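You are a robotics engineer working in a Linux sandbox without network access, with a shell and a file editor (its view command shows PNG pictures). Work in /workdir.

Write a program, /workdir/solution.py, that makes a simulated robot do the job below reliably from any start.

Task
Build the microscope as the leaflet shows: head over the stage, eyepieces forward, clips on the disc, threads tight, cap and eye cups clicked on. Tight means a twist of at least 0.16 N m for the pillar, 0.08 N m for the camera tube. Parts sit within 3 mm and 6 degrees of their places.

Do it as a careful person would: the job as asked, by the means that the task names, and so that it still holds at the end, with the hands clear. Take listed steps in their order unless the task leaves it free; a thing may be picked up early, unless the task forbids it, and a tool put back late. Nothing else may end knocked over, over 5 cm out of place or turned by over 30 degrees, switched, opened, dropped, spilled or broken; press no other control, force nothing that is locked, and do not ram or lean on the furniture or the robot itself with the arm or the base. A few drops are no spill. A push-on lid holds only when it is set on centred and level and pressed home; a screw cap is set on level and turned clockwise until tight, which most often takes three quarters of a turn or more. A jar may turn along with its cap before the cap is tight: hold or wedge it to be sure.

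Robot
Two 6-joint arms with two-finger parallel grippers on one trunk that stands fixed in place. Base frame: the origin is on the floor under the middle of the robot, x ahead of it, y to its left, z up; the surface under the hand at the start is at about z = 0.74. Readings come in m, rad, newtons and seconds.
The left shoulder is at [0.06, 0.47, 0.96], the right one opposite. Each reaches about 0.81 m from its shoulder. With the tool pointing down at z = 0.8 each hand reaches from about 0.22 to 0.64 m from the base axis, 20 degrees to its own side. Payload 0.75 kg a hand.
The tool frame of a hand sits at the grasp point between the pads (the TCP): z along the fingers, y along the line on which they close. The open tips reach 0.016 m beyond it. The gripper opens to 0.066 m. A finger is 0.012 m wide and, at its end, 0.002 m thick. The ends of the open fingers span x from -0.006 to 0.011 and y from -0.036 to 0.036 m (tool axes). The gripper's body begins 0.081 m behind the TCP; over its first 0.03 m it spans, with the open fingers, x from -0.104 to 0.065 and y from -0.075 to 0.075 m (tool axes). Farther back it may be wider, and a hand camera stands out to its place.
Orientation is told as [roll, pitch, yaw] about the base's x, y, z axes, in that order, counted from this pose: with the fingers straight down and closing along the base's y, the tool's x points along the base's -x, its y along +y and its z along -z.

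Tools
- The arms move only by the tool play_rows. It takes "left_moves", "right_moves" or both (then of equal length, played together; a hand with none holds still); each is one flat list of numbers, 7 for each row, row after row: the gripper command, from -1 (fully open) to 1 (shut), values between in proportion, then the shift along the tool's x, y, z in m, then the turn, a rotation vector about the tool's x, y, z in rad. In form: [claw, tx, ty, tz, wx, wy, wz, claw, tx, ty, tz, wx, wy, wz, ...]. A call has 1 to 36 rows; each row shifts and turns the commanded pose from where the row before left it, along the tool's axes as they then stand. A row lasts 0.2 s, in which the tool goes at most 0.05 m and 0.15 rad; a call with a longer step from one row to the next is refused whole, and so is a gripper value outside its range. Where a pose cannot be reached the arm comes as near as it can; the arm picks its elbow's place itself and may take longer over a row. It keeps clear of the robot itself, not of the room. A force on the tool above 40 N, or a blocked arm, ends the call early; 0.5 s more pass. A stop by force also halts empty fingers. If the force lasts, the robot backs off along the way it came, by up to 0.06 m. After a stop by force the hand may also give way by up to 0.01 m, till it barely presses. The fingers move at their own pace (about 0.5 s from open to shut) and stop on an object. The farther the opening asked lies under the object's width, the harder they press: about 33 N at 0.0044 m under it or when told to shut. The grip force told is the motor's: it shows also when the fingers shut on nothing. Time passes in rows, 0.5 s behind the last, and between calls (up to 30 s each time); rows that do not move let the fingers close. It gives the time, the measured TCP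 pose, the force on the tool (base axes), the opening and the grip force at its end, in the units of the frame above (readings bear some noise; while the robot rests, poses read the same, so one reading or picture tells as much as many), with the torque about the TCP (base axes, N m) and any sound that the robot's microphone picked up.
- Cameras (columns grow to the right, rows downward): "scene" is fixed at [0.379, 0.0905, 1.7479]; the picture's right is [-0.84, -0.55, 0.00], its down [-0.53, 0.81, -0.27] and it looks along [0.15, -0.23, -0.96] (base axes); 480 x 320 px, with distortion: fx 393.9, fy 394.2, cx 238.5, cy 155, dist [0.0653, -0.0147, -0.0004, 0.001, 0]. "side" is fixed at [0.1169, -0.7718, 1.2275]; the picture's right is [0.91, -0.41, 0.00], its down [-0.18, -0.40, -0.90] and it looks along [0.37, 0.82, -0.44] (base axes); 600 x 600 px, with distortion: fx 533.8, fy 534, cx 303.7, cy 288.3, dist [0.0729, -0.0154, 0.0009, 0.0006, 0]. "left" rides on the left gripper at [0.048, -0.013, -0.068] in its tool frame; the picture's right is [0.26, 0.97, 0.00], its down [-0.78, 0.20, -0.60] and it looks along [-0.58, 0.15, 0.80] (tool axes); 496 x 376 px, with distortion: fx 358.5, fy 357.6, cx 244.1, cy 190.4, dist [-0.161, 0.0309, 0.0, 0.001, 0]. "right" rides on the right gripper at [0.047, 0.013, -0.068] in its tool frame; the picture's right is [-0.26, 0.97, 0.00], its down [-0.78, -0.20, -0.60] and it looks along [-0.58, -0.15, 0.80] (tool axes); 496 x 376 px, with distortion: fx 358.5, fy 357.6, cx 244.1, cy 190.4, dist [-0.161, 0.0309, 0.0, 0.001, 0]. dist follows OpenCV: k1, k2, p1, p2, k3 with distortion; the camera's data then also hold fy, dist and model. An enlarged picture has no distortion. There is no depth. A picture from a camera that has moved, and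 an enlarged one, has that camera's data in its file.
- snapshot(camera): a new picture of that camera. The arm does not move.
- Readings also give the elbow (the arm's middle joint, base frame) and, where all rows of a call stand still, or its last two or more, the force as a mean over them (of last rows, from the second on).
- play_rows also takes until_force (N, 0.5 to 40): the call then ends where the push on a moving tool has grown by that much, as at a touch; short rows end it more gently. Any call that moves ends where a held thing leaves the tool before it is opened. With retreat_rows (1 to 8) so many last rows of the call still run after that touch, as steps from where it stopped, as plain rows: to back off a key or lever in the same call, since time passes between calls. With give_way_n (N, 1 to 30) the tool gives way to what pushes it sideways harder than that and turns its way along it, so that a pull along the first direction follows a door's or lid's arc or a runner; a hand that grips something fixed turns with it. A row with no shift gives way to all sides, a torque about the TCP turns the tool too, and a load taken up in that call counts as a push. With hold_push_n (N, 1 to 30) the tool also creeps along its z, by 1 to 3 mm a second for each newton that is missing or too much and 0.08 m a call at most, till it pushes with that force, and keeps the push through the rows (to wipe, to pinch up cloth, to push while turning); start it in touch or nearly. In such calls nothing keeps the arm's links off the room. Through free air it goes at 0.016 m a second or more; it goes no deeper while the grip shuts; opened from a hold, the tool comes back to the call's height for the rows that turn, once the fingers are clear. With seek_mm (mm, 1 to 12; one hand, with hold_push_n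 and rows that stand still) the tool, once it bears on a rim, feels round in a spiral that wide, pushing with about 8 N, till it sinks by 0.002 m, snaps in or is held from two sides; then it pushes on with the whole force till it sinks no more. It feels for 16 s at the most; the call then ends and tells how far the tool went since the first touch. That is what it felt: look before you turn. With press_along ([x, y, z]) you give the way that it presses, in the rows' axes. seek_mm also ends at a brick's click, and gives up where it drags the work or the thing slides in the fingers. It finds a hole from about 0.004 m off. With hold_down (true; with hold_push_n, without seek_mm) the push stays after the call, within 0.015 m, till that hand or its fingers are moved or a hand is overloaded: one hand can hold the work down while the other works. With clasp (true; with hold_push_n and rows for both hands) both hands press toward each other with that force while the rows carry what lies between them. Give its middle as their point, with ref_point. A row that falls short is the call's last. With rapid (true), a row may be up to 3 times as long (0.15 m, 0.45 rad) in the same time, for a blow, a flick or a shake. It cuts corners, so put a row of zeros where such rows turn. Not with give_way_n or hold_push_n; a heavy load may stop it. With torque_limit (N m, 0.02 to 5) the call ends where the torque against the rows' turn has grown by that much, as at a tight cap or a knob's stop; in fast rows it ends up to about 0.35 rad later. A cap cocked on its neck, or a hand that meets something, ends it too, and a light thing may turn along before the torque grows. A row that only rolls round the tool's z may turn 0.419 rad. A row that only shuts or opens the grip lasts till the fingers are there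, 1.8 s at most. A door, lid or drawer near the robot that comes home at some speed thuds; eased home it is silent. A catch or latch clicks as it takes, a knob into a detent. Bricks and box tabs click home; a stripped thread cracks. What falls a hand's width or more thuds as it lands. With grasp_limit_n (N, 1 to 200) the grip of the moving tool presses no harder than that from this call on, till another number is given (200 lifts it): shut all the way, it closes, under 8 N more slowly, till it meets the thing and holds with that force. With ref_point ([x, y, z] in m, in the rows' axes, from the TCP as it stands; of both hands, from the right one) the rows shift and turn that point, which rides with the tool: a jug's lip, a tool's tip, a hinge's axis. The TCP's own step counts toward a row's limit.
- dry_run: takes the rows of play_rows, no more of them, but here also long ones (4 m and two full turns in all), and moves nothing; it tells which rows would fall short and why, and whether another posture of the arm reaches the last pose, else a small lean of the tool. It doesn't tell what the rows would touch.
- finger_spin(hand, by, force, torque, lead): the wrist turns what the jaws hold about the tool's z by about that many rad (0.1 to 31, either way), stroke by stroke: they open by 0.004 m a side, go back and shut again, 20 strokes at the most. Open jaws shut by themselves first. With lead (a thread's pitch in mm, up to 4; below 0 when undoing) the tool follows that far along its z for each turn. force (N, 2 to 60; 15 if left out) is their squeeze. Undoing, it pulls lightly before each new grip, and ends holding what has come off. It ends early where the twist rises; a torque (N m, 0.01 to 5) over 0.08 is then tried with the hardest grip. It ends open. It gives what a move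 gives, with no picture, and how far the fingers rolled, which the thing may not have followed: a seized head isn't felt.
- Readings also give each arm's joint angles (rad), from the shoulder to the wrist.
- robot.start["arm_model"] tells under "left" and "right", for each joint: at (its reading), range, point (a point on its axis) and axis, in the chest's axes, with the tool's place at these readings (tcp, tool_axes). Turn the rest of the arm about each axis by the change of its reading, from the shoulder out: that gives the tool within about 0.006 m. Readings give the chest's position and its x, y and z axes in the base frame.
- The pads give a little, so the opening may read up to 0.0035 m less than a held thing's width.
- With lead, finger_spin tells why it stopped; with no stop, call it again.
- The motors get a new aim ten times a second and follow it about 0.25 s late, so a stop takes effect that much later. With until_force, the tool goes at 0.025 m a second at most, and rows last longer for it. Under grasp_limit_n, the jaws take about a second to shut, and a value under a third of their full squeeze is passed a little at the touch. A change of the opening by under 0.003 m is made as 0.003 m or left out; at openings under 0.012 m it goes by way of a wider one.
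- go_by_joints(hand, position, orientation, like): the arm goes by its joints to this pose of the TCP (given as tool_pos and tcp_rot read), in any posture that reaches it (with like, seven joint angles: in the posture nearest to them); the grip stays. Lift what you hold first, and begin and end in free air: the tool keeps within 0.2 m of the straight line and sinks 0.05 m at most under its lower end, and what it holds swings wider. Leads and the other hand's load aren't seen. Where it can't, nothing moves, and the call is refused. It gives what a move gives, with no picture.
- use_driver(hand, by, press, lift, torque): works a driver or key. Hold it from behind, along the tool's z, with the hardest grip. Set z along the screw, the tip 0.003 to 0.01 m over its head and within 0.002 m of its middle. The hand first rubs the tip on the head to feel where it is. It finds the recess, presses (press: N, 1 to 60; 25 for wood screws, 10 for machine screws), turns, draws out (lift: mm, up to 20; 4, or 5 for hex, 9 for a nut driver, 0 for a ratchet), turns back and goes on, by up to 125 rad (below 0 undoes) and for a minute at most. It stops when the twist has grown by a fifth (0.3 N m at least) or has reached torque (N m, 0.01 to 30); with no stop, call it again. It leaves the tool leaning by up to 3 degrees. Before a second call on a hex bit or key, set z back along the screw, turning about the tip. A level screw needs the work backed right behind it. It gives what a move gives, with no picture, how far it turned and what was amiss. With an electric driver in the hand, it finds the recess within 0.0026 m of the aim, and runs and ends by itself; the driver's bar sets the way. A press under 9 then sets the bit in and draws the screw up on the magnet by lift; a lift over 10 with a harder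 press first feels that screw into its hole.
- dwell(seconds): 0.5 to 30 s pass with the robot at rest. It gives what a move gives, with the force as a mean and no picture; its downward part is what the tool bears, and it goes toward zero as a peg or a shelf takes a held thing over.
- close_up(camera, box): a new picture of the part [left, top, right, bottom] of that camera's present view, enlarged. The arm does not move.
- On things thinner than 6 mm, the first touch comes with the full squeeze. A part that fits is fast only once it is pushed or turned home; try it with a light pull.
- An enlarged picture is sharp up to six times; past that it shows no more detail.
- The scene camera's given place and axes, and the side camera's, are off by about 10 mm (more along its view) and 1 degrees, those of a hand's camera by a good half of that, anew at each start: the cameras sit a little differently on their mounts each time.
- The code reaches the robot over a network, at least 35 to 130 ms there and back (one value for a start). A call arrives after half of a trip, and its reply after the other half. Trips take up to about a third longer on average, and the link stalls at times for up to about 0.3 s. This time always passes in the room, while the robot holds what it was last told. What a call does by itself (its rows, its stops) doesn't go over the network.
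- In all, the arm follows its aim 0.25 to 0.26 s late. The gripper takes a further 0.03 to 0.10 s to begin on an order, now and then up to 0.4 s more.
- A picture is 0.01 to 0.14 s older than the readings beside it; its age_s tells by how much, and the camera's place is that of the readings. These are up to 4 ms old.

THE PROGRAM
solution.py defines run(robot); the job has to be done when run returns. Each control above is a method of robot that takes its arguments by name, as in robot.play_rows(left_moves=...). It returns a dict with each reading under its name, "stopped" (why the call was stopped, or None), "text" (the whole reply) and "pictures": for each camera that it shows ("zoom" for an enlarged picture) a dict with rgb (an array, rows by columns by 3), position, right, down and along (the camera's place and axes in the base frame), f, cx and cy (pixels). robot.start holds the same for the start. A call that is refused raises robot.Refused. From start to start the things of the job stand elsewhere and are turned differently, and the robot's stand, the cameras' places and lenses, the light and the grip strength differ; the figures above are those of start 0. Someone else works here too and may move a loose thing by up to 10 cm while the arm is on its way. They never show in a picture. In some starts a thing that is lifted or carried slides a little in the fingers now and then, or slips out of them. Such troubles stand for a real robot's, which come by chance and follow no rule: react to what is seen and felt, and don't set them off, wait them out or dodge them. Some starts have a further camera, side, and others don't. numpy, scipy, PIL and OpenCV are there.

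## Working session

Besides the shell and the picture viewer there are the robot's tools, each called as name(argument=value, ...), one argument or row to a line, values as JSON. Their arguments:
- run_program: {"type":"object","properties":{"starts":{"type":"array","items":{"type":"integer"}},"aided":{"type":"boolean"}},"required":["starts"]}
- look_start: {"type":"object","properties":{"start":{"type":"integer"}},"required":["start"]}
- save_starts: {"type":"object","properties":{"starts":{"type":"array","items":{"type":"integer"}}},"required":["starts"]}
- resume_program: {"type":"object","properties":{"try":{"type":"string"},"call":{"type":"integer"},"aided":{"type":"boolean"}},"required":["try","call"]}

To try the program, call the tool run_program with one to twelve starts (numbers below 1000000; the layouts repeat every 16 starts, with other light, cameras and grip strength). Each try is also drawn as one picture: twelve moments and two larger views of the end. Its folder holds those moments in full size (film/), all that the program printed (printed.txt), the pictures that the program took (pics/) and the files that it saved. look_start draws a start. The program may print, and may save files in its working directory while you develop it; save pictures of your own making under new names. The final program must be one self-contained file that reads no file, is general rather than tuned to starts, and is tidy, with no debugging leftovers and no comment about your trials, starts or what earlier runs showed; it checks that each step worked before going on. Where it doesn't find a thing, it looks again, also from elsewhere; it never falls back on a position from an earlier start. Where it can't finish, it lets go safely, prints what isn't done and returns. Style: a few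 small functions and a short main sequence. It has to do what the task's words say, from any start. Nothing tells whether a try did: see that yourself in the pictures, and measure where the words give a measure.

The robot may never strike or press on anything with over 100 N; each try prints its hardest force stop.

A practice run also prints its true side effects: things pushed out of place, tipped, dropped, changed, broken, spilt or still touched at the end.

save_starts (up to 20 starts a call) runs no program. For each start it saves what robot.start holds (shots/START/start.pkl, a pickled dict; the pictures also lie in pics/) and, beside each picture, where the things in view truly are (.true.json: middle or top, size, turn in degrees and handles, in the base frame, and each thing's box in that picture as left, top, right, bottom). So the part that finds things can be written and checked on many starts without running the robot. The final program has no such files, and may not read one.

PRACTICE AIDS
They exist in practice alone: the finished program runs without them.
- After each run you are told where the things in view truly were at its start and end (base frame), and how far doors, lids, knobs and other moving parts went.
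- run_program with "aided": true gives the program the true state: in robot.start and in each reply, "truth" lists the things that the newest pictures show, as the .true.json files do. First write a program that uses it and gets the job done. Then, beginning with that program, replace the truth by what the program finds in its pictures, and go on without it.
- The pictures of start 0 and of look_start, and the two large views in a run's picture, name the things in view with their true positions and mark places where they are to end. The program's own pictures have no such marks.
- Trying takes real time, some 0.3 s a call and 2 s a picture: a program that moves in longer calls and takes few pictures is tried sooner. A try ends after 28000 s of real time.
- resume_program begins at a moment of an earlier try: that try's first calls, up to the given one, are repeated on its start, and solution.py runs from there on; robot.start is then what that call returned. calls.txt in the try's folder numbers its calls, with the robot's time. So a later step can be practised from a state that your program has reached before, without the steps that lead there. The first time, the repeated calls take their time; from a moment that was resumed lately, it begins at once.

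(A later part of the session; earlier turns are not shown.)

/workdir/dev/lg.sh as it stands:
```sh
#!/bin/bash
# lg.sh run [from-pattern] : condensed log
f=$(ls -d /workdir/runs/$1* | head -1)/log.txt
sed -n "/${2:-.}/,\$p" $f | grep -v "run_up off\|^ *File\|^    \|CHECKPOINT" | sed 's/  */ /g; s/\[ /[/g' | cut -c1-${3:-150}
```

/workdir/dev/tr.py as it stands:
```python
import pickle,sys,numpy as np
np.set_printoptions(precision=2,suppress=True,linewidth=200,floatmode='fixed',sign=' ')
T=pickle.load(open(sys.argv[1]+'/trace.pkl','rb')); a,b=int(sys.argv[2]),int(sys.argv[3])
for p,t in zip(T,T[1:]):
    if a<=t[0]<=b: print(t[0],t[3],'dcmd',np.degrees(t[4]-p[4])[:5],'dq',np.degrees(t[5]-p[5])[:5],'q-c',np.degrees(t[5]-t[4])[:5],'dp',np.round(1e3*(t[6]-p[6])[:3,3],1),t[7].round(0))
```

View /workdir/pics/m.png

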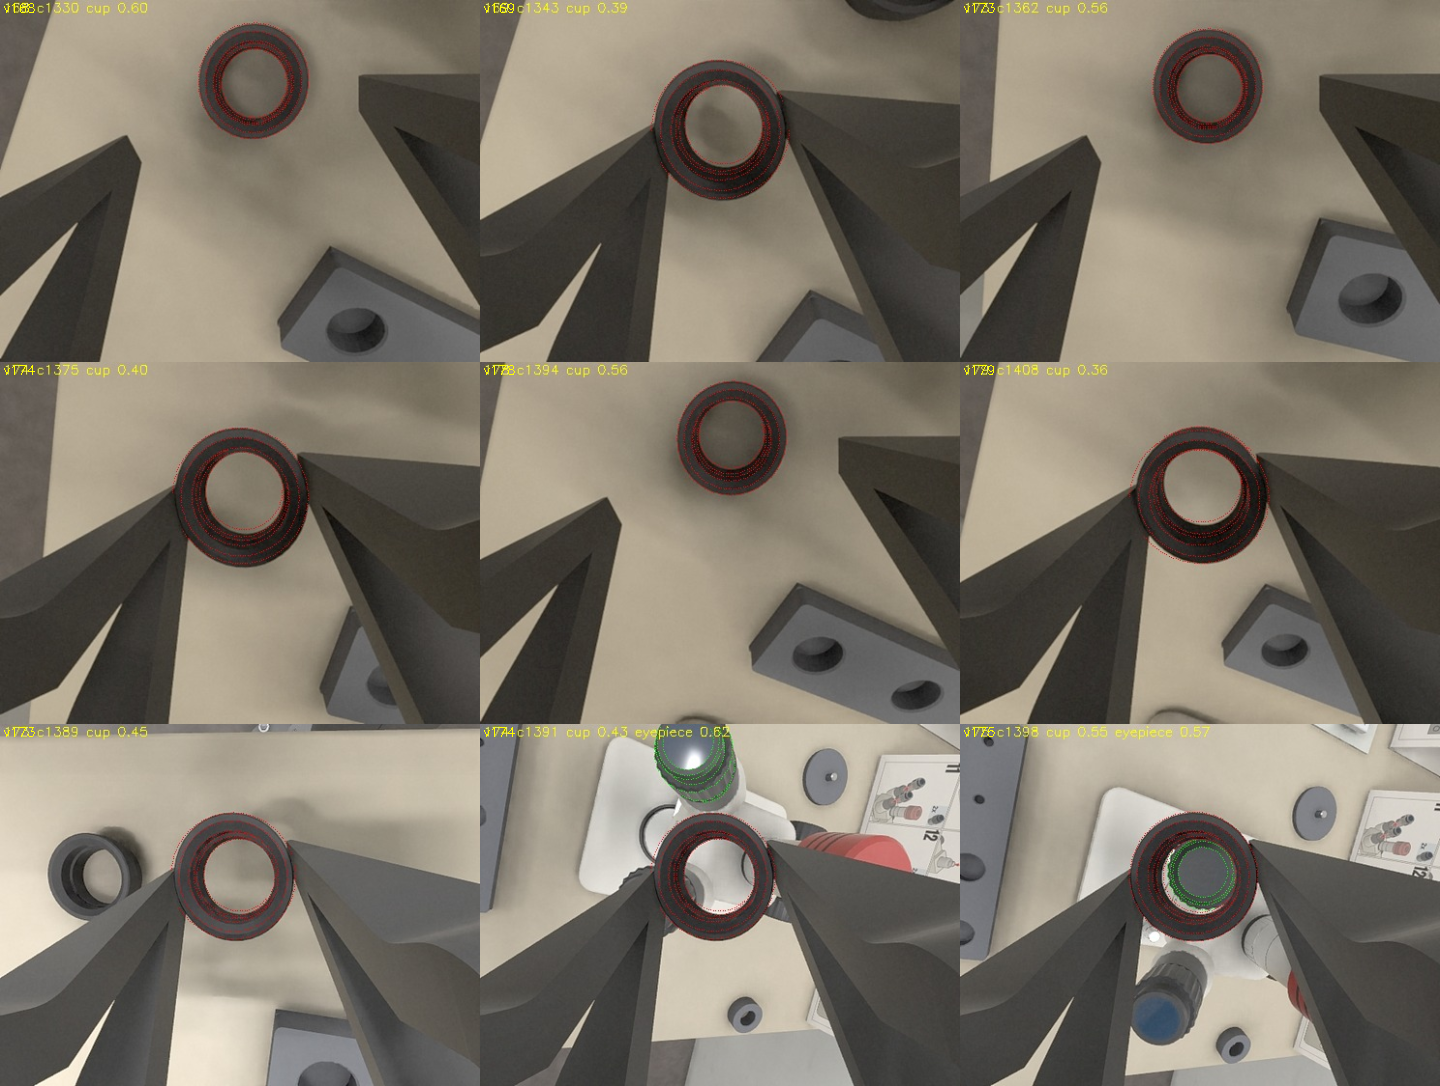

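```bash
cd /workdir; bash dev/lg.sh 051_start38 "STEP pillar" 130 | head -14; python dev/tr.py runs/051_start38 296 300 | cut -c1-220; echo; bash dev/lg.sh 051_start40 "STEP stage disc" 120 | grep -v "feed" | head -50
```

```text
[271 391s] ==== STEP pillar
[280 404s] plan pillar SPOT L50^ h0 [-27 72 33 -28 28 -142] [-45 47 85 -60 60 -55] cost 0.5 cpu 34.1
[283 443s] locate pillar v42 q0.65 [-0.4 -0.1 -0.4 -0. 0. 0. ] at [712.6 61.1 747.6]
[285 445s] locate pillar v43 q0.72 [0.3 0.4 -0. 0. -0.1 -0. ] at [713. 61.5 747.6]
[294 453s] feed 8 miss [0.5 -0.4 -0.7] [-0.2 0.2 -0.2] F [-6.9 3.2 0.7]
[297 457s] hold pillar v44 q0.71 [0.5 0.7 -0.8 0.3 -0.4 0. ] gap 21.4 
[298 464s] STOPPED play_rows stopped in row 17 (left hand): the arm was blocked; the commanded pose is now the measured one
[298 464s] PRINT pillar: the left arm was stopped on its way
[302 483s] hold pillar v45 q0.71 [-0.2 -0.4 0. -0.2 0.1 -0. ] gap 21.4 
[309 491s] feed 6 miss [-7.1 1.4 -2.3] [1.4 1.4 -0.1] F [-2.9 1. -0.7]
[314 496s] drive 5 of 8.0 2 N got 0.0 [1.9 -1.5 0.9 -0.9 -0.3 0.1] F [-1.3 1.9 -1.8] 
[324 504s] HUNT pillar was inf True [301.1 158.2 740. ] [-0.5 -0.1 0. -0. 0. 147.5]
[324 504s] plan pillar direct R50^ h0 [66 62 54 47 24 114] [34 60 52 40 26 122] cost 1.2 cpu 2.1
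[327 517s] locate pillar v46 q0.71 [0.7 -1.6 -0.6 -0. -0. 0. ] at [301.2 156.5 739.4]
296 7 dcmd [-0.09  0.52 -7.45  4.14  5.68] dq [-0.16  0.65 -6.77  4.20  5.41] q-c [ 0.02  0.61  1.50 -0.08 -0.38] dp [ 6.20 -5.40 29.10] [-9.00  4.00 -2.00]
298 58 dcmd [ -0.87   3.17  -6.68 -26.02  35.44] dq [ -0.91   2.61  -8.28 -25.91  35.84] q-c [-0.02  0.04 -0.10  0.03  0.02] dp [-124.70  -57.90   18.70] [-7.00  3.00 -3.00]
300 65 dcmd [  0.51 -42.59  81.51   7.03   8.46] dq [  0.60 -41.57  81.05   6.64   8.60] q-c [ 0.07  1.07 -0.56 -0.36  0.16] dp [-288.30  171.40  -15.90] [ 4.00 -2.00 -4.00]

[80 165s] ==== STEP stage disc
[86 165s] plan disc direct R30^ h0 [61 68 51 34 44 119] [47 64 54 -25 43 -119] cost 1.1 cpu 1.0
[89 177s] locate disc v20 q0.96 [1.3 -1.7 -0.5 0. 0. 0. ] at [281.5 124.7 739.5]
[91 179s] locate disc v21 q0.94 [-0.1 -0.1 -0.4 0. -0. 0. ] at [281.5 124.7 739.1]
[104 192s] hold disc v22 q0.85 [0.5 -1.6 0.4 0. -0.1 0. ] gap 54.9 
[107 205s] hold disc v23 q0.84 [-0. 0.3 -0.7 -0.1 -0. 0. ] gap 54.9 
[107 205s] locate base v23 q0.76 [0.5 -0.6 0.1 -0. 0. -0.1] at [548.1 -43.4 740.1]
[113 211s] hold disc v24 q0.85 [-0.1 -0.4 0.5 0.1 -0. -0. ] gap 54.9 
[113 211s] locate base v24 q0.73 [-0.4 0.4 0.5 0.1 0. 0.1] at [547.7 -43.1 740.6]
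[125 222s] drive 6 of 3.6 3 N got 1.8 [0.7 1.8 -1.7 0.3 -0.2 0.2] F [-3.7 -5.7 1.1] 
[128 225s] locate base v25 q0.80 [-0.1 0.1 0. 0.1 -0. 0. ] at [547.6 -42.9 740.6]
[128 225s] locate disc v25 q0.93 [1.1 4.1 0.3 -0.2 -0.2 -0. ] at [520.9 -42.4 763.8]
[128 225s] OFFSET disc [1.6 3.9 1.2 -0.2 -0.1 0. ]
[131 227s] locate disc v26 q0.94 [0.1 -0.4 -0.5 0.1 -0.5 0. ] at [521. -42.7 763.4]
[133 230s] locate disc v27 q0.91 [0. 0.2 0.1 -0. -0. -0. ] at [521. -42.5 763.5]
[146 244s] hold disc v28 q0.88 [-1.9 0.2 -1. -0.1 -0. -0. ] gap 54.9 
[146 244s] locate base v28 q0.77 [-0. -0.7 -0.6 0. 0.1 -0.1] at [547.6 -43.6 740.1]
[152 251s] hold disc v29 q0.88 [-0. -0.3 0.2 0.1 -0. -0. ] gap 54.9 
[152 251s] locate base v29 q0.76 [0.2 -0.1 0.1 0. -0. 0. ] at [547.8 -43.7 740.2]
[163 261s] drive 6 of 3.9 3 N got 2.0 [2.1 2.9 -1.8 0.4 -0.3 0.1] F [-2. -1.6 0. ] 
[166 264s] locate base v30 q0.83 [-0.3 0.1 -0.1 0.1 -0. 0. ] at [547.5 -43.6 740.1]
[166 264s] locate disc v30 q0.91 [2.7 3.9 0.5 -0.2 0.1 0. ] at [522.4 -43.2 763.8]
[166 264s] OFFSET disc [3.1 3.6 1.7 -0.2 0.1 -0. ]
[169 266s] locate disc v31 q0.94 [0.4 0.5 0.2 0.1 -0.5 -0. ] at [522.8 -42.8 764. ]
[171 269s] locate disc v32 q0.91 [-0.5 -0.1 -1.1 -0. 0. -0. ] at [522.3 -42.8 762.9]
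[184 284s] hold disc v33 q0.87 [-1. 0.2 -0.2 0. -0. -0. ] gap 54.7 
[184 284s] locate base v33 q0.77 [0.1 -0.2 -1.3 -0. 0.1 0.1] at [547.6 -43.8 738.8]
[190 291s] hold disc v34 q0.93 [0.2 0. 0.3 0. 0. -0. ] gap 54.7 
[190 291s] locate base v34 q0.73 [0.1 0.9 1.5 -0. 0.1 0. ] at [547.7 -42.9 740.3]
[201 300s] drive 7 of 3.6 3 N got 2.2 [1.3 3. -1.2 0.1 -0.3 0.2] F [-4. -3.8 1.2] 
[204 304s] locate base v35 q0.85 [-0.2 -1.4 -0.5 0. -0.1 -0.2] at [547.4 -44.3 739.7]
[204 304s] locate disc v35 q0.93 [2.2 3.8 0.1 -0.5 -0. 0. ] at [522. -44. 763.3]
[204 304s] OFFSET disc [2.7 3.5 1.5 -0.5 0.1 0.5]
[207 306s] locate disc v36 q0.94 [-0. 1.3 0.7 -0.1 -0.4 0. ] at [521.9 -42.7 764. ]
[209 309s] locate disc v37 q0.93 [0.3 0.2 -0.4 -0. 0. -0. ] at [522.2 -42.5 763.6]
[222 324s] hold disc v38 q0.82 [-1.8 -0.1 -1.1 -0. -0.1 -0. ] gap 54.6 
[222 324s] locate base v38 q0.78 [0.2 0.8 0. -0. 0. 0. ] at [547.6 -43.5 739.8]
[227 330s] hold disc v39 q0.88 [0. 0. -0.1 0. -0. -0. ] gap 54.6 
[227 330s] locate base v39 q0.79 [0.4 0.4 0.9 -0. 0. 0.1] at [548. -43.1 740.7]
[241 342s] drive 7 of 4.3 3 N got 3.2 [0.1 2.8 -3.1 0.2 -0.3 0.5] F [-4.3 -4.7 4. ] 
[244 346s] locate base v40 q0.84 [-0.4 -0.5 -0.4 0.1 -0.1 -0. ] at [547.7 -43.6 740.3]
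[244 346s] locate disc v40 q0.94 [1.1 3.9 1. -0.4 -0.2 0. ] at [521.1 -43.2 763.5]
[244 346s] OFFSET disc [1.6 3.7 1.1 -0.4 -0.1 0.6]
[247 348s] locate disc v41 q0.94 [-0. 0.3 -0.3 -0.1 -0.3 0. ] at [521. -43. 763.2]
[249 350s] locate disc v42 q0.92 [0.1 -0.1 -0.1 -0. -0. -0. ] at [521.1 -43.1 763.1]
[262 365s] hold disc v43 q0.86 [-1.6 -0.3 -0.3 0. 0. 0. ] gap 54.7 
[262 365s] locate base v43 q0.76 [0.5 -0.3 -0.9 0. 0. -0.1] at [548.1 -43.9 739.4]
[268 371s] hold disc v44 q0.95 [-0. -0.1 0.2 0.1 -0. -0. ] gap 54.7 
[268 371s] locate base v44 q0.71 [-0.6 0.4 1.2 0. -0. -0. ] at [547.6 -43.5 740.6]
[279 381s] drive 7 of 4.3 3 N got 2.7 [1.9 4.9 -2.4 0.4 -0.4 0. ] F [-3.9 -4. 2. ] 
```

```bash
cd /workdir; bash dev/lg.sh 051_start42 "STEP pillar" 125 | grep -v "stroke" | head -48; echo;  bash dev/lg.sh 051_start43 "STEP pillar" 125 | tail -n +8 | head -40
```

```text
[246 367s] ==== STEP pillar
[255 379s] plan pillar SPOT L50^ h0 [-23 74 32 -36 30 -138] [-50 60 63 -62 62 -70] cost 0.7 cpu 47.1
[258 417s] locate pillar v38 q0.58 [-4.5 -1.8 -0.7 0. 0. 0. ] at [747.7 123.7 747.3]
[260 420s] locate pillar v39 q0.63 [0.3 0.5 0.4 -0. -0. -0. ] at [748. 124.2 747.7]
[269 428s] feed 8 miss [0.2 -0.2 -0.3] [-0.2 0.1 -0.2] F [-7. 2.9 1.4]
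[272 432s] hold pillar v40 q0.73 [0.2 -0.3 -1.4 0.3 0. 0. ] gap 27.3 
[276 448s] hold pillar v41 q0.52 [0. -0. 0.1 -0. 0. 0. ] gap 27.3 
[282 455s] feed 5 miss [0.8 0.6 -1.3] [0.1 0.3 -0. ] F [-1.2 0.8 -1.4]
[289 461s] drive 7 of 8.0 2 N got 3.0 [1.9 -0.1 -2.9 -0. -0.1 0.5] F [0.9 0.3 4.1] 
[291 464s] plan pillar direct R60^ h0 [38 53 80 60 79 44] [30 65 49 70 28 93] cost 1.5 cpu 2.1
[296 478s] locate pillar v42 q0.62 [-0.9 1.9 0.1 0. -0. -0. ] at [318.4 -51.2 740.1]
[298 481s] locate pillar v43 q0.59 [0.2 -0.3 0.1 -0. 0.1 0. ] at [318.6 -51.5 740.3]
[307 489s] feed 8 miss [0.6 -1. 0.6] [0.4 -0.2 -0.2] F [1.4 0.3 1.3]
[310 493s] hold pillar v44 q0.56 [0.4 -0.7 0.7 -0.1 0.3 -0. ] gap 21.3 
[312 499s] hold pillar v45 q0.65 [-0.2 -0.1 -0.1 -0.1 0.1 0. ] gap 21.3 
[312 499s] locate base v45 q0.43 [0.9 0.7 0.4 -0. -0. 0.1] at [599.2 -44.9 740.7]
[315 507s] feed 1 miss [0.4 -3. -7.3] [0.2 -0.1 0.1] F [-0.1 -0.6 -0.3]
[316 507s] hold pillar v46 q0.55 [-0. -0. -0.1 0. 0. -0. ] gap 21.3 
[316 507s] locate base v46 q0.49 [-0.5 -0.3 -0. 0. -0. -0. ] at [598.8 -45.2 740.7]
[322 514s] feed 6 miss [-0.3 1.5 0.4] [0.2 -0.1 0.3] F [0.9 0.3 -0.3]
[326 519s] feed 3 miss [0.2 -2.1 -4.6] [0. -0.3 0.1] F [1.1 -0.1 0.6]
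[327 519s] hold pillar v47 q0.57 [-0.1 -0.1 -0.2 -0.1 0.1 0. ] gap 21.3 
[327 519s] locate base v47 q0.52 [0.1 -0.3 -0. 0. -0. 0. ] at [598.8 -45.5 740.6]
[332 524s] feed 5 miss [-1. 1.7 -0.3] [0.1 -0.3 0.1] F [-0.4 1. -1. ]
[335 528s] feed 2 miss [0.1 -1.7 -6. ] [0.3 -0.3 0.1] F [-1.3 0.3 -1.1]
[336 528s] hold pillar v48 q0.56 [-0.2 -0.1 -0.3 -0.1 0.1 -0. ] gap 21.3 
[336 528s] locate base v48 q0.50 [0. -0.1 0. 0. -0. -0. ] at [598.9 -45.6 740.7]
[343 536s] feed 7 miss [-0.7 0.9 0.7] [0.3 -0.2 0.2] F [1.7 0.8 -0.3]
[357 547s] drive 14 of 7.3 5 N got 3.3 [0.2 -0.7 -2.7 0.2 -0.2 0.1] F [-10.3 -8.2 5.4] 
[362 553s] feed 3 miss [-0.4 -1.4 -5.8] [0. 0.1 -0. ] F [1.1 0.2 -0.3]
[363 553s] hold pillar v49 q0.57 [-0.1 -0.1 -0.3 0.1 -0. 0. ] gap 21.3 
[363 553s] locate base v49 q0.49 [0.6 -0.2 -0.1 0. 0. -0. ] at [599.4 -45.8 740.6]
[369 560s] feed 6 miss [-0.3 0.5 -0.1] [-0.1 0.2 0. ] F [0.5 -0.1 -0.9]
[384 573s] drive 15 of 8.1 5 N got 4.1 [2. -0.5 -3.8 0.1 -0.1 -0.1] F [-12. -9.7 4.3] 
[388 579s] feed 2 miss [0.2 -2.5 -7. ] [0. 0.2 -0.1] F [0.2 -0.2 -1.3]
[389 579s] hold pillar v50 q0.58 [-0.5 -0.3 -0.4 -0.1 0.2 -0. ] gap 21.3 
[389 579s] locate base v50 q0.43 [1.1 -0.1 -0.2 0. 0. 0. ] at [600.5 -45.9 740.5]
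[396 588s] feed 7 miss [0.6 1.4 2.4] [0.4 -0.2 -0. ] F [-2.7 -1.6 -0.9]
[409 602s] drive 13 of 5.7 5 N got 1.9 [1.2 -0.7 -1.2 0.2 -0.1 0.1] F [-10.8 -6.6 0.3] 
[411 606s] PRINT pillar: the pillar does not go in
[415 621s] hold pillar v51 q0.56 [0. -0.1 -0.2 0.1 0.1 -0. ] gap 21.3 
[420 628s] feed 4 miss [0.7 -0.1 -2.8] [-0.1 0.1 0. ] F [-2.4 0.2 2.3]
[425 633s] drive 5 of 8.0 2 N got 0.1 [0.5 0. -0. 0.1 0.1 -0.3] F [-2.3 -0.5 2.8] 
[435 644s] HUNT pillar was inf True [374.7 -220.4 740. ] [-6.3 -1.2 -0. 0. -0. -80.6]
[435 644s] plan pillar direct R60^ h0 [19 56 81 40 93 27] [44 68 48 -74 27 -96] cost 1.7 cpu 1.6
[438 698s] locate pillar v52 q0.69 [5. 2.1 -0.4 -0. 0. -0. ] at [373.4 -219.4 739.6]
[440 701s] locate pillar v53 q0.71 [0.2 -0.1 -0. 0. -0. -0. ] at [373.6 -219.5 739.6]
[449 711s] feed 8 miss [0. 0.9 -0.8] [0.1 0. -0.3] F [0.9 1. 1.8]

[268 420s] feed 4 miss [0.2 -0.5 -0.8] [-0.5 0.2 0.3] F [-3. 3. 1.3]
[273 425s] drive 5 of 8.0 2 N got 0.0 [0.4 -1.3 0.2 0.1 -0.1 -0. ] F [-4.7 3.5 0.9] 
[275 429s] plan pillar direct R50^ h0 [47 61 62 55 68 62] [32 66 46 50 31 111] cost 1.4 cpu 2.1
[280 443s] locate pillar v42 q0.62 [1.8 2.2 -0.3 0.1 -0. -0. ] at [306.7 28.1 739.7]
[282 445s] locate pillar v43 q0.65 [0. -0.4 -0.1 0.1 0. 0. ] at [306.7 27.7 739.7]
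[291 454s] feed 8 miss [-0. 0.2 -0.4] [0.2 0.8 -0.3] F [-2.9 -3.2 1.4]
[294 458s] hold pillar v44 q0.44 [0. -0. -0.8 -0.1 -0.1 -0. ] gap 27.2 
[296 463s] hold pillar v45 q0.57 [-0. 1. -14.7 0.6 0. 0. ] gap 27.2 
[296 463s] locate base v45 q0.68 [0.3 0.4 -1.2 -0. 0. -0.1] at [547.5 -47.9 739.9]
[301 470s] feed 3 miss [0.7 -1.4 -3.7] [0.6 -0.3 0.1] F [1.1 -0.1 -0.5]
[302 470s] hold pillar v46 q0.49 [-0.1 0.1 0.1 0.1 0. -0. ] gap 27.2 
[302 470s] locate base v46 q0.63 [-0.4 -0.5 0.1 0. -0. -0. ] at [547.2 -48.4 740. ]
[304 473s] feed 2 miss [1.1 -1.1 -0. ] [0.5 -0.5 0.1] F [1. 0.2 -0.6]
[307 478s] feed 2 miss [0.6 -1.9 -6.4] [0.5 -0.4 -0.2] F [1. -1. -1.5]
[308 478s] hold pillar v47 q0.49 [-0. 0.1 -0. 0. 0. -0. ] gap 27.2 
[308 478s] locate base v47 q0.63 [-0. 0.1 0.1 -0. -0. -0. ] at [547.1 -48.3 740.1]
[312 482s] feed 4 miss [0.7 0.1 -0.2] [0.6 -0.3 -0. ] F [-0.1 -0.4 -0.8]
[316 486s] drive 4 of 8.3 5 N got 9.4 [-1.7 -5.5 -12.9 -0.8 0.7 -0.3] F [1.1 1. -2.2] 
[319 489s] locate base v48 q0.75 [0.2 -0.1 0.2 -0. -0. 0. ] at [547.4 -48.3 740.4]
[319 489s] locate pillar v48 q0.08 [0. 0. 0. 0. 0. 0.] at [615.1 -24.2 767.7]
[321 497s] locate base v49 q0.76 [-0.1 0.1 -1. 0. 0.1 0. ] at [547.3 -48.2 739.3]
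[321 497s] locate pillar v49 q0.15 [0. 0. 0. 0. 0. 0.] at [615. -24.1 766.5]
[321 497s] PRINT pillar: the pillar is not on its seat
[329 503s] HUNT pillar was inf True [615. -24.1 766.5] [-136.2 212.4 -26.5 0.1 0.2 -19.3]
[329 503s] plan pillar direct L60^ h0 [-56 52 82 71 67 52] [-48 70 40 58 22 114] cost 2.6 cpu 2.0
[333 521s] locate pillar v50 q0.33 [-10. 0.8 -0.2 -0. -0. -0. ] at [468.9 189.1 739.8]
[333 521s] PRINT pillar: the pillar is not where it was
[341 529s] HUNT pillar was inf True [468.9 189.1 739.8] [10.1 -0.9 0.2 0. 0. -30. ]
[341 529s] plan pillar direct L60^ h0 [-56 46 81 68 69 59] [-48 65 38 47 26 126] cost 2.3 cpu 2.0
[345 544s] locate pillar v51 q0.20 [0. 0. 0. 0. 0. 0.] at [479. 188.3 740. ]
[345 544s] PRINT pillar: the pillar is not where it was
[353 553s] HUNT pillar was inf True [479. 188.3 740. ] [-0. 0. -0. -0. -0. -30.]
[353 553s] plan pillar direct L60^ h0 [-56 52 82 71 67 52] [-48 70 40 58 22 114] cost 2.6 cpu 1.7
[357 570s] locate pillar v52 q0.27 [0. 0. 0. 0. 0. 0.] at [478.9 188.2 740. ]
[357 570s] PRINT pillar: the pillar is not where it was
[366 583s] HUNT pillar was inf True [478.9 188.2 740. ] [-0. 0. -0. -0. -0. -30.]
[366 583s] plan pillar direct L60^ h0 [-56 52 82 71 67 52] [-48 70 40 58 22 114] cost 2.6 cpu 2.0
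```

```bash
cd /workdir; ls runs/051_start43/pics | sed -n '150,400p' | grep -v json | tr '\n' ' ' | cut -c1-900; echo; bash dev/lg.sh 051_start42 "STEP focus arm" 125 | head -24; grep -h "TRUE" runs/051_start4[0-3]/log.txt runs/051_start3[4569]/log.txt | sed 's/  */ /g' | cut -c1-110 | grep "pil\|tub\|hea"
```

```text
154_zoom.png 155_zoom.png 156_zoom.png 157_zoom.png 161_zoom.png 163_zoom.png 177_zoom.png 181_zoom.png 186_zoom.png 205_zoom.png 206_scene.png 207_side.png 210_zoom.png 211_zoom.png 212_zoom.png 213_zoom.png 214_zoom.png 215_zoom.png 219_zoom.png 221_zoom.png 233_zoom.png 236_zoom.png 241_zoom.png 260_zoom.png 261_scene.png 262_side.png 265_zoom.png 266_zoom.png 267_zoom.png 268_zoom.png 269_zoom.png 270_zoom.png 274_zoom.png 276_zoom.png 288_zoom.png 293_zoom.png 311_zoom.png 313_zoom.png 325_zoom.png 328_zoom.png 334_zoom.png 340_zoom.png 352_zoom.png 354_zoom.png 357_zoom.png 358_zoom.png 359_zoom.png 360_zoom.png 361_zoom.png 362_zoom.png 367_zoom.png 370_zoom.png 371_zoom.png 372_zoom.png 373_zoom.png 374_zoom.png 375_zoom.png 379_zoom.png 383_zoom.png 384_zoom.png 385_zoom.png 386_zoom.png 387_zoom.png 388_zoom.png 392_zoom.png 397_zoom.png 398_zoom.png 399_zoom.png 400_zoom.png 4

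[898 1471s] ==== STEP focus arm
[906 1480s] plan arm direct R55 h0 [36 56 82 -95 36 121] [35 59 47 18 21 -25] cost 2.5 cpu 1.5
[909 1493s] locate arm v119 q0.73 [0.7 0.6 -1. 0. -0. 0.5] at [636. -222.9 739. ]
[911 1495s] locate arm v120 q0.67 [0.1 0.3 0.8 0. -0. 0.1] at [636.2 -222.6 739.8]
[920 1506s] feed 8 miss [0.4 0.6 0.1] [-0.3 0. 0.2] F [-3.4 -1.8 0.8]
[923 1510s] hold arm v121 q0.56 [-0.8 0.5 -0.7 0.2 -0.1 -0. ] gap 39.9 
[925 1526s] hold arm v122 q0.55 [-0.2 -0. -0. 0.1 0.1 0.3] gap 39.9 
[925 1526s] locate pillar v122 q0.00 [0. 0. 0. 0. 0. 0.] at [674.5 -33.3 767.9]
[925 1526s] PRINT focus arm: the pillar is not where it was
[928 1538s] hold arm v123 q0.54 [-0. 0. -0. 0. -0. 0.] gap 39.9 
[932 1545s] feed 3 miss [0.5 -0.1 -2.4] [-0.2 -0.3 0.3] F [-3.5 -1.2 -0.4]
[940 1553s] drive 8 of 8.0 2 N got 3.1 [3.3 -2.4 -2.7 0.2 -0. -0.7] F [-2.6 -0.2 -1.2] 
[950 1569s] HUNT arm was inf True [646.3 -200.6 740. ] [0.1 -0.5 0. 0. -0. -1.9]
[950 1569s] plan arm direct R55 h0 [35 57 79 -99 31 120] [35 59 47 18 21 -25] cost 2.5 cpu 1.5
[953 1629s] locate arm v124 q0.72 [1.2 0.1 -0.3 -0. -0. 0.1] at [647.6 -201. 739.7]
[955 1631s] locate arm v125 q0.68 [-0.5 0.2 -0.2 0. 0. -0.1] at [647.1 -200.8 739.5]
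[964 1641s] feed 8 miss [0.1 -0.4 0.4] [0. -0.1 0.1] F [-2.7 -1.7 2.2]
[967 1646s] hold arm v126 q0.55 [-1.8 0.1 -0.7 -0.1 -0.2 0.3] gap 39.6 
[969 1654s] hold arm v127 q0.53 [-0. -0.1 -0.1 -0.1 0. 0. ] gap 39.6 
[969 1654s] locate pillar v127 q0.00 [0. 0. 0. 0. 0. 0.] at [674.5 -33.3 767.9]
[969 1654s] PRINT focus arm: the pillar is not where it was
[973 1672s] hold arm v128 q0.55 [0. 0.1 -0. 0.2 0. -0.1] gap 39.6 
[977 1678s] feed 3 miss [0.2 1.6 -2.1] [0. -0.3 0.3] F [-2.3 -1.7 -1.5]
[984 1685s] drive 7 of 8.0 2 N got 2.4 [2.2 1.6 -1.4 0.2 -0.4 -0.2] F [-1. -1.3 -1.9] 
[670 992s] TRUE pil(0 0 4) twists [0.2 0.19 0.25 0.31]
[433 724s] TRUE pil(0 0 4) twists [0.2 0.22 0.26 0.34]
[793 1297s] TRUE pil(1 0 0) twists [0.15 0.13 0.27 0.38]
[568 884s] TRUE pil(0 0 0) twists [0.02 0.09 0.24 0.47]
[498 796s] TRUE pil(1 -1 0) twists [0.07 0.04 0.57 0.55]
[880 1424s] TRUE hea(1 0 -3 y0) twists []
[1110 1874s] TRUE hea(1 1 -3 y0) tub(-1 0 -2) twists [0.07 0.04 0.49 0.19]
[412 642s] TRUE pil(0 -1 0) twists [0.08 0.1 0.36 0.33]
[422 637s] TRUE pil(0 0 0) twists [0.12 0.08 0.24 0.21]
```

```bash
cd /workdir; wc -l src/*.py dev/*.py; ls runs | tail -20; df -h /workdir | tail -1; free -m
```

```text
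   103 src/a_kin.py
   129 src/b_shapes.py
   154 src/c_vision.py
   257 src/d_arm.py
   201 src/e_room.py
    74 src/f_calib.py
    97 src/g_survey.py
   329 src/h_handle.py
   257 src/i_build.py
   114 src/j_main.py
    19 dev/ba.py
    23 dev/ba1.py
    69 dev/ba2.py
    59 dev/ba3.py
    45 dev/cover.py
    14 dev/draw.py
    13 dev/drv.py
    76 dev/dry.py
     4 dev/ed.py
    20 dev/err1.py
    24 dev/err2.py
    29 dev/expB.py
    24 dev/expC.py
    31 dev/expD.py
    33 dev/expE.py
    14 dev/expF.py
    42 dev/fing.py
    12 dev/fric.py
    59 dev/geo.py
    12 dev/holds.py
   102 dev/hook.py
    39 dev/kin.py
    12 dev/lagplot.py
     2 dev/lib.py
    21 dev/m1.py
    16 dev/m10.py
    21 dev/m11.py
    26 dev/m12.py
    14 dev/m13.py
    55 dev/m14.py
     7 dev/m2.py
    21 dev/m3.py
    32 dev/m4.py
     7 dev/m5.py
    11 dev/m6.py
    17 dev/m7.py
    12 dev/m8.py
    38 dev/m9.py
    23 dev/mg.py
    13 dev/mh.py
    20 dev/mont.py
    10 dev/off.py
     8 dev/plot.py
    45 dev/ref.py
    10 dev/ru.py
    24 dev/sv.py
    20 dev/t.py
     5 dev/tr.py
     7 dev/truth.py
    56 dev/util.py
   130 dev/vis.py
    17 dev/zoom.py
  3178 total
049_start21
049_start22
049_start23
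049_start24
049_start25
049_start26
049_start31
050_start0
051_start32
051_start33
051_start34
051_start35
051_start36
051_start37
051_start38
051_start39
051_start40
051_start41
051_start42
051_start43
/dev/vda        252G  4.7G   77G   6% /
               total        used        free      shared  buff/cache   available
Mem:            3984         372        3624          13         222        3612
Swap:              0           0           0
```

```bash
cd /workdir; cat src/a_kin.py src/b_shapes.py
```

```text
"""Builds the microscope: finds the parts, calibrates both arms on the base, then fits part after part by sight and feel."""
import contextlib
import copy
import itertools
from functools import cached_property

import cv2
import numpy as np
from scipy.optimize import least_squares
from scipy.spatial import cKDTree
from scipy.spatial.transform import Rotation

# ---------------------------------------------------------------- poses and arm geometry

UP = np.array([0.0, 0.0, 1.0])
DOWN_AXES = np.diag([-1.0, 1.0, -1.0])
UPPER, FORE, HAND, KINK = 0.30594, 0.3, 0.1998, 0.1965
LOW = np.array([-3.0, -1.55, 0.12, -3.0, 0.12, -3.0])
HIGH = np.array([3.0, 1.38, 2.85, 3.0, 2.15, 3.0])


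def frame(p=(0, 0, 0), R=np.eye(3)):
    T = np.eye(4)
    T[:3, :3], T[:3, 3] = R, p
    return T


def rot(v):
    return cv2.Rodrigues(np.array(v, float))[0]


def turn_of(R):
    return Rotation.from_matrix(R).as_rotvec()


def inv(T):
    return frame(-T[:3, :3].T @ T[:3, 3], T[:3, :3].T)


def put(points, T):
    return points @ T[:3, :3].T + T[:3, 3]


def twist(A, B):
    """The shift and turn from pose A to pose B in the axes that both are given in."""
    return np.r_[B[:3, 3] - A[:3, 3], turn_of(B[:3, :3] @ A[:3, :3].T)]


def moved(T, d):
    return T @ frame(d[:3], rot(d[3:]))


def shifted(T, d):
    return frame(d) @ T


def yawed(p, yaw=0.0):
    return frame(p, rot([0, 0, yaw]))


def tool(p, heading, tilt, roll=0.0):
    """A tool pose with the fingers tilted from straight down toward the heading."""
    return frame(p, rot([0, 0, heading]) @ rot([0, -tilt, 0]) @ DOWN_AXES @ rot([0, 0, roll]))


def forward(shoulder, q):
    """Tool pose, joint axes and joint places for heading, lift, elbow and the three wrist angles."""
    R, p, axes, places = np.eye(3), shoulder, [], []
    for k, length, a in zip((2, 1, 1, 2, 1, 2), (0, UPPER, FORE, 0, 0, HAND), q):
        axes.append(R[:, k])
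        places.append(p)
        R = R @ rot(np.eye(3)[k] * a)
        p = p + R[:, 2] * length
    return frame(p, R), np.array(axes), np.array(places)


def jacobian(shoulder, q):
    T, axes, places = forward(shoulder, q)
    return np.vstack([np.cross(axes, T[:3, 3] - places).T, axes.T])


def weight(shoulder, q):
    """The moment of the arm's own weight about each joint."""
    T, axes, at = forward(shoulder, q)
    links = [(1, 0.8, at[1] + at[2]), (3, 0.8, at[2] + at[4]), (5, 1.0, at[4] + T[:3, 3])]
    return sum((np.cross(mid / 2 - at, -9.8 * mass * UP) * axes).sum(1) * (np.arange(6) <= last)
               for last, mass, mid in links)


def inverse(shoulder, T, near=None):
    """Joint angles for a tool pose, with the wrist bent one way and wound as in the given posture; None out of reach."""
    w = T[:3, 3] - HAND * T[:3, 2] - shoulder
    c = (w @ w - UPPER ** 2 - FORE ** 2) / (2 * UPPER * FORE)
    if abs(c) >= 1:
        return None
    bend = np.arccos(c)
    heading = np.arctan2(w[1], w[0])
    lift = np.arctan2(np.hypot(w[0], w[1]), w[2]) - np.arctan2(FORE * np.sin(bend), UPPER + FORE * c)
    R = (rot([0, 0, heading]) @ rot([0, lift + bend, 0])).T @ T[:3, :3]
    wrist = np.array([np.arctan2(R[1, 2], R[0, 2]), np.arccos(np.clip(R[2, 2], -1, 1)), np.arctan2(R[2, 1], -R[2, 0])])
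    if near is not None:
        wrist = near[3:] + (wrist - near[3:] + np.pi) % (2 * np.pi) - np.pi
    return np.r_[heading, lift, bend, wrist]


# ---------------------------------------------------------------- shapes (sizes in mm)

BLACK, GREY, RED, STEEL, WHITE = 0.05, 0.15, 0.35, 0.6, 0.9


class Mesh:
    """Quads and their edges, joined from solids that are given as stacks of rings."""

    def __init__(self, *solids):
        self.solids, (v, f, e, side, tone) = solids, ([] for _ in range(5))
        for rings, shade in solids:
            K, N, _ = rings.shape
            k, n = np.meshgrid(np.arange(K), np.arange(N), indexing="ij")
            first = sum(map(len, v))
            ids = lambda *steps: first + np.stack([(k + a) % K * N + (n + b) % N for a, b in steps], -1).reshape(K * N, -1)
            v.append(rings.reshape(-1, 3) / 1000)
            f.append(ids((0, 0), (0, 1), (1, 1), (1, 0)))
            e += [ids((0, 0), (0, 1)), ids((0, 0), (1, 0))]
            side += [ids((0, 0), (-1, 0)), ids((0, 0), (0, -1))]
            tone.append(np.repeat(np.broadcast_to(shade, K), N))
        self.v, self.f, e, side, self.tone = map(np.concatenate, (v, f, e, side, tone))
        quad = self.v[self.f]
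        n = np.cross(quad[:, 2] - quad[:, 0], quad[:, 3] - quad[:, 1])
        self.n = n / (np.linalg.norm(n, axis=1, keepdims=True) + 1e-18)
        real = np.linalg.norm(self.v[e[:, 0]] - self.v[e[:, 1]], axis=1) > 1e-5
        self.e, self.side = e[real], side[real]
        a, b = self.side.T
        self.crease = ((self.n[a] * self.n[b]).sum(1) < 0.85) | (self.tone[a] != self.tone[b])
        self.middle = (self.v.min(0) + self.v.max(0)) / 2

    def placed(self, T):
        return [(put(rings / 1000, T) * 1000, tone) for rings, tone in self.solids]

    def cloud(self, spacing):
        """Points spread over the surface."""
        points = []
        for a, b, c, d in self.v[self.f]:
            u, w = (np.linspace(0, 1, 2 + int(np.linalg.norm(side, axis=1).max() / spacing))
                    for side in ([b - a, c - d], [d - a, c - b]))
            near, far = a + np.outer(u, b - a), d + np.outer(u, c - d)
            points.append((near + w[:, None, None] * (far - near)).reshape(-1, 3))
        points = np.concatenate(points)
        return points[np.unique(np.rint(points / spacing), axis=0, return_index=True)[1]]

    @cached_property
    def tree(self):
        return cKDTree(self.cloud(0.003))

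    @cached_property
    def coarse(self):
        return self.cloud(0.012)


def at(x=0, y=0, z=0, turn=(0, 0, 0)):
    return frame((x, y, z), rot(np.radians(turn)))


def lathe(profile, tone, place=np.eye(4), n=48):
    r, z = np.array(profile, float).T
    a = np.arange(n) * 2 * np.pi / n
    return put(np.stack([np.outer(r, np.cos(a)), np.outer(r, np.sin(a)), np.outer(z, np.ones(n))], -1), place), tone


def rod(r, z0, z1, bevel=0):
    return [(0, z0), (r, z0), *([(r, z1 - bevel)] if bevel else []), (r - bevel, z1), (0, z1)]


def ring(bore, r, z0, z1, funnel=0, bevel=0):
    return [(bore, z0), *rod(r, z0, z1, bevel)[1:-1], (bore + funnel, z1), *([(bore, z1 - funnel)] if funnel else [])]


def loft(sections, tone, place=np.eye(4)):
    ends = [[np.mean(s, 0)] * len(s) for s in (sections[0], sections[-1])]
    return put(np.array([ends[0], *sections, ends[1]], float), place), tone


def plate(x0, x1, y, z, corner):
    a = np.radians(np.arange(4)[:, None] * 90 + np.linspace(0, 90, 6)).ravel()
    hubs = [[x1 - corner, y - corner], [x0 + corner, y - corner], [x0 + corner, corner - y], [x1 - corner, corner - y]]
    return np.c_[np.repeat(hubs, 6, 0) + corner * np.c_[np.cos(a), np.sin(a)], np.full(24, z)]


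def slab(x0, x1, y, z0, z1, corner, tone, below=0, above=0):
    """A box with round corners, and with its lower and upper edges rounded by these radii."""
    arc = lambda r: [(r - r * np.cos(a), r - r * np.sin(a)) for a in np.radians([0, 30, 60, 90])[:4 if r else 1]]
    levels = [(d, z0 + h) for d, h in arc(below)[::-1]] + [(d, z1 - h) for d, h in arc(above)]
    return loft([plate(x0 + d, x1 - d, y - d, z, corner - d) for d, z in levels], tone)


def fingers(gap):
    """Both fingers in the tool frame, for an opening in m."""
    g = gap * 500
    section = lambda x0, x1, i, o0, o1, z, s: [(x1, s * (g + i), z), (x1, s * (g + o1), z), (x0, s * (g + o0), z), (x0, s * (g + i), z)][::s]
    return Mesh(*[loft([section(-23, 15, 5.3, 18.5, 23.5, -34, s), section(-5, 5, 0, 1.6, 1.6, 16, s)], BLACK) for s in (1, -1)])


def ocular(side):
    """The mouth of one of the head's two slanted tubes."""
    return at(-43.7, 30 * side, 111.9, (0, -30, 0))


SHAPES = {
    "base": Mesh(slab(-105, 105, 75, 0, 22, 16, WHITE, 3.3, 3.3), lathe(ring(28.5, 32.6, 22, 22.4), BLACK, at(-28)),
                 *[lathe(ring(3.3, 7.4, 22, 30.3, 0.6), STEEL, at(-28, y), 24) for y in (56, -56)],
                 lathe(rod(18.7, 22, 24.8), WHITE, at(72), 32), lathe(rod(4.8, 24.8, 38.7, 1), STEEL, at(72), 24)),
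    "disc": Mesh(lathe(rod(28, 0.5, 8.3), WHITE)),
    "clip": Mesh(lathe(rod(2.5, 0, 8), STEEL, n=16), lathe(rod(6.5, 9, 21.7, 1), STEEL, n=24), slab(-4, 38, 4.5, 8, 9, 0.2, STEEL)),
    "pillar": Mesh(lathe([(0, 0), (14, 0), (14, 84.7), (11, 84.7), (11, 168), (9.1, 171), (5.8, 171), (5.8, 177.3), (5.2, 178), (0, 178)], STEEL)),
    "collar": Mesh(lathe(ring(11.5, 19, 0, 14, 1.2), BLACK)),
    "arm": Mesh(slab(-20.1, 20.1, 20.1, 0, 52, 5.5, WHITE), lathe(rod(12.1, 52, 52.1), GREY, n=32),
                slab(-54, -20, 17.1, 0, 46, 2.7, WHITE, 0, 2.5), slab(-71, -53, 14, 0, 17.5, 1, WHITE),
                lathe(ring(25.5, 32, 0, 17.8, 2), WHITE, at(-100.2)),
                *[lathe(rod(15.7, 22, 36, 1.5), BLACK, at(-36.1, 0, 26, (90 * s, 0, 0)), 24) for s in (1, -1)]),
    "cap": Mesh(lathe(rod(13, 0, 16, 3), BLACK)),
    "head": Mesh(lathe([(0, 0), (23.3, 0), (24.8, 1.5), (24.8, 46), (0, 46)], BLACK), slab(-32.4, 33.3, 28.9, 46, 88, 12, WHITE, 2.7, 2.7),
                 lathe(rod(14.9, 88, 91.1), BLACK, at(15.3), 32), lathe(rod(10.6, 91.1, 99.1, 1), STEEL, at(15.3), 32),
                 *[lathe(ring(11.9, 15, -22, 0, 1.2, 0.5), BLACK, ocular(s), 32) for s in (1, -1)],
                 *[lathe([(0, -54), (17.7, -54), (18, -26.4), (15, -22), (0, -22)], [WHITE] * 3 + [GREY] * 2, ocular(s), 32) for s in (1, -1)]),
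    "tube": Mesh(lathe([(0, 0), (15.1, 0), (15.1, 42.7), (14.6, 44), (13.2, 44), (12, 42.7), (12, 22), (0, 22)], STEEL)),
    "camera": Mesh(lathe([(0, 0), (11.5, 0), (11.5, 18), (20, 18), (20, 48), (18, 50), (9, 50), (0, 50)], [BLACK] * 2 + [RED] * 4 + [BLACK] * 2)),
    "eyepiece": Mesh(lathe([(0, 0), (11.5, 0), (11.5, 19), (14.9, 19), (14.9, 35), (12, 35), (12, 42), (11, 43), (9, 43), (0, 43)],
                           [STEEL] * 2 + [BLACK] * 6 + [GREY] * 2)),
    "cup": Mesh(lathe([(12.4, 0), (16.2, 0), (16.2, 7.5), (18.2, 9.3), (18.2, 16.9), (15.9, 16.9), (13.5, 14.6), (13.5, 9.1), (12.4, 9.1)], BLACK)),
    "rest": Mesh(slab(-24, 24, 104, 0, 16, 3.5, GREY)),
    "cradle": Mesh(lathe(ring(12, 24, 0, 19.5), GREY)),
    "foot": Mesh(lathe(rod(34, 0, 7.5), GREY)),
}
```

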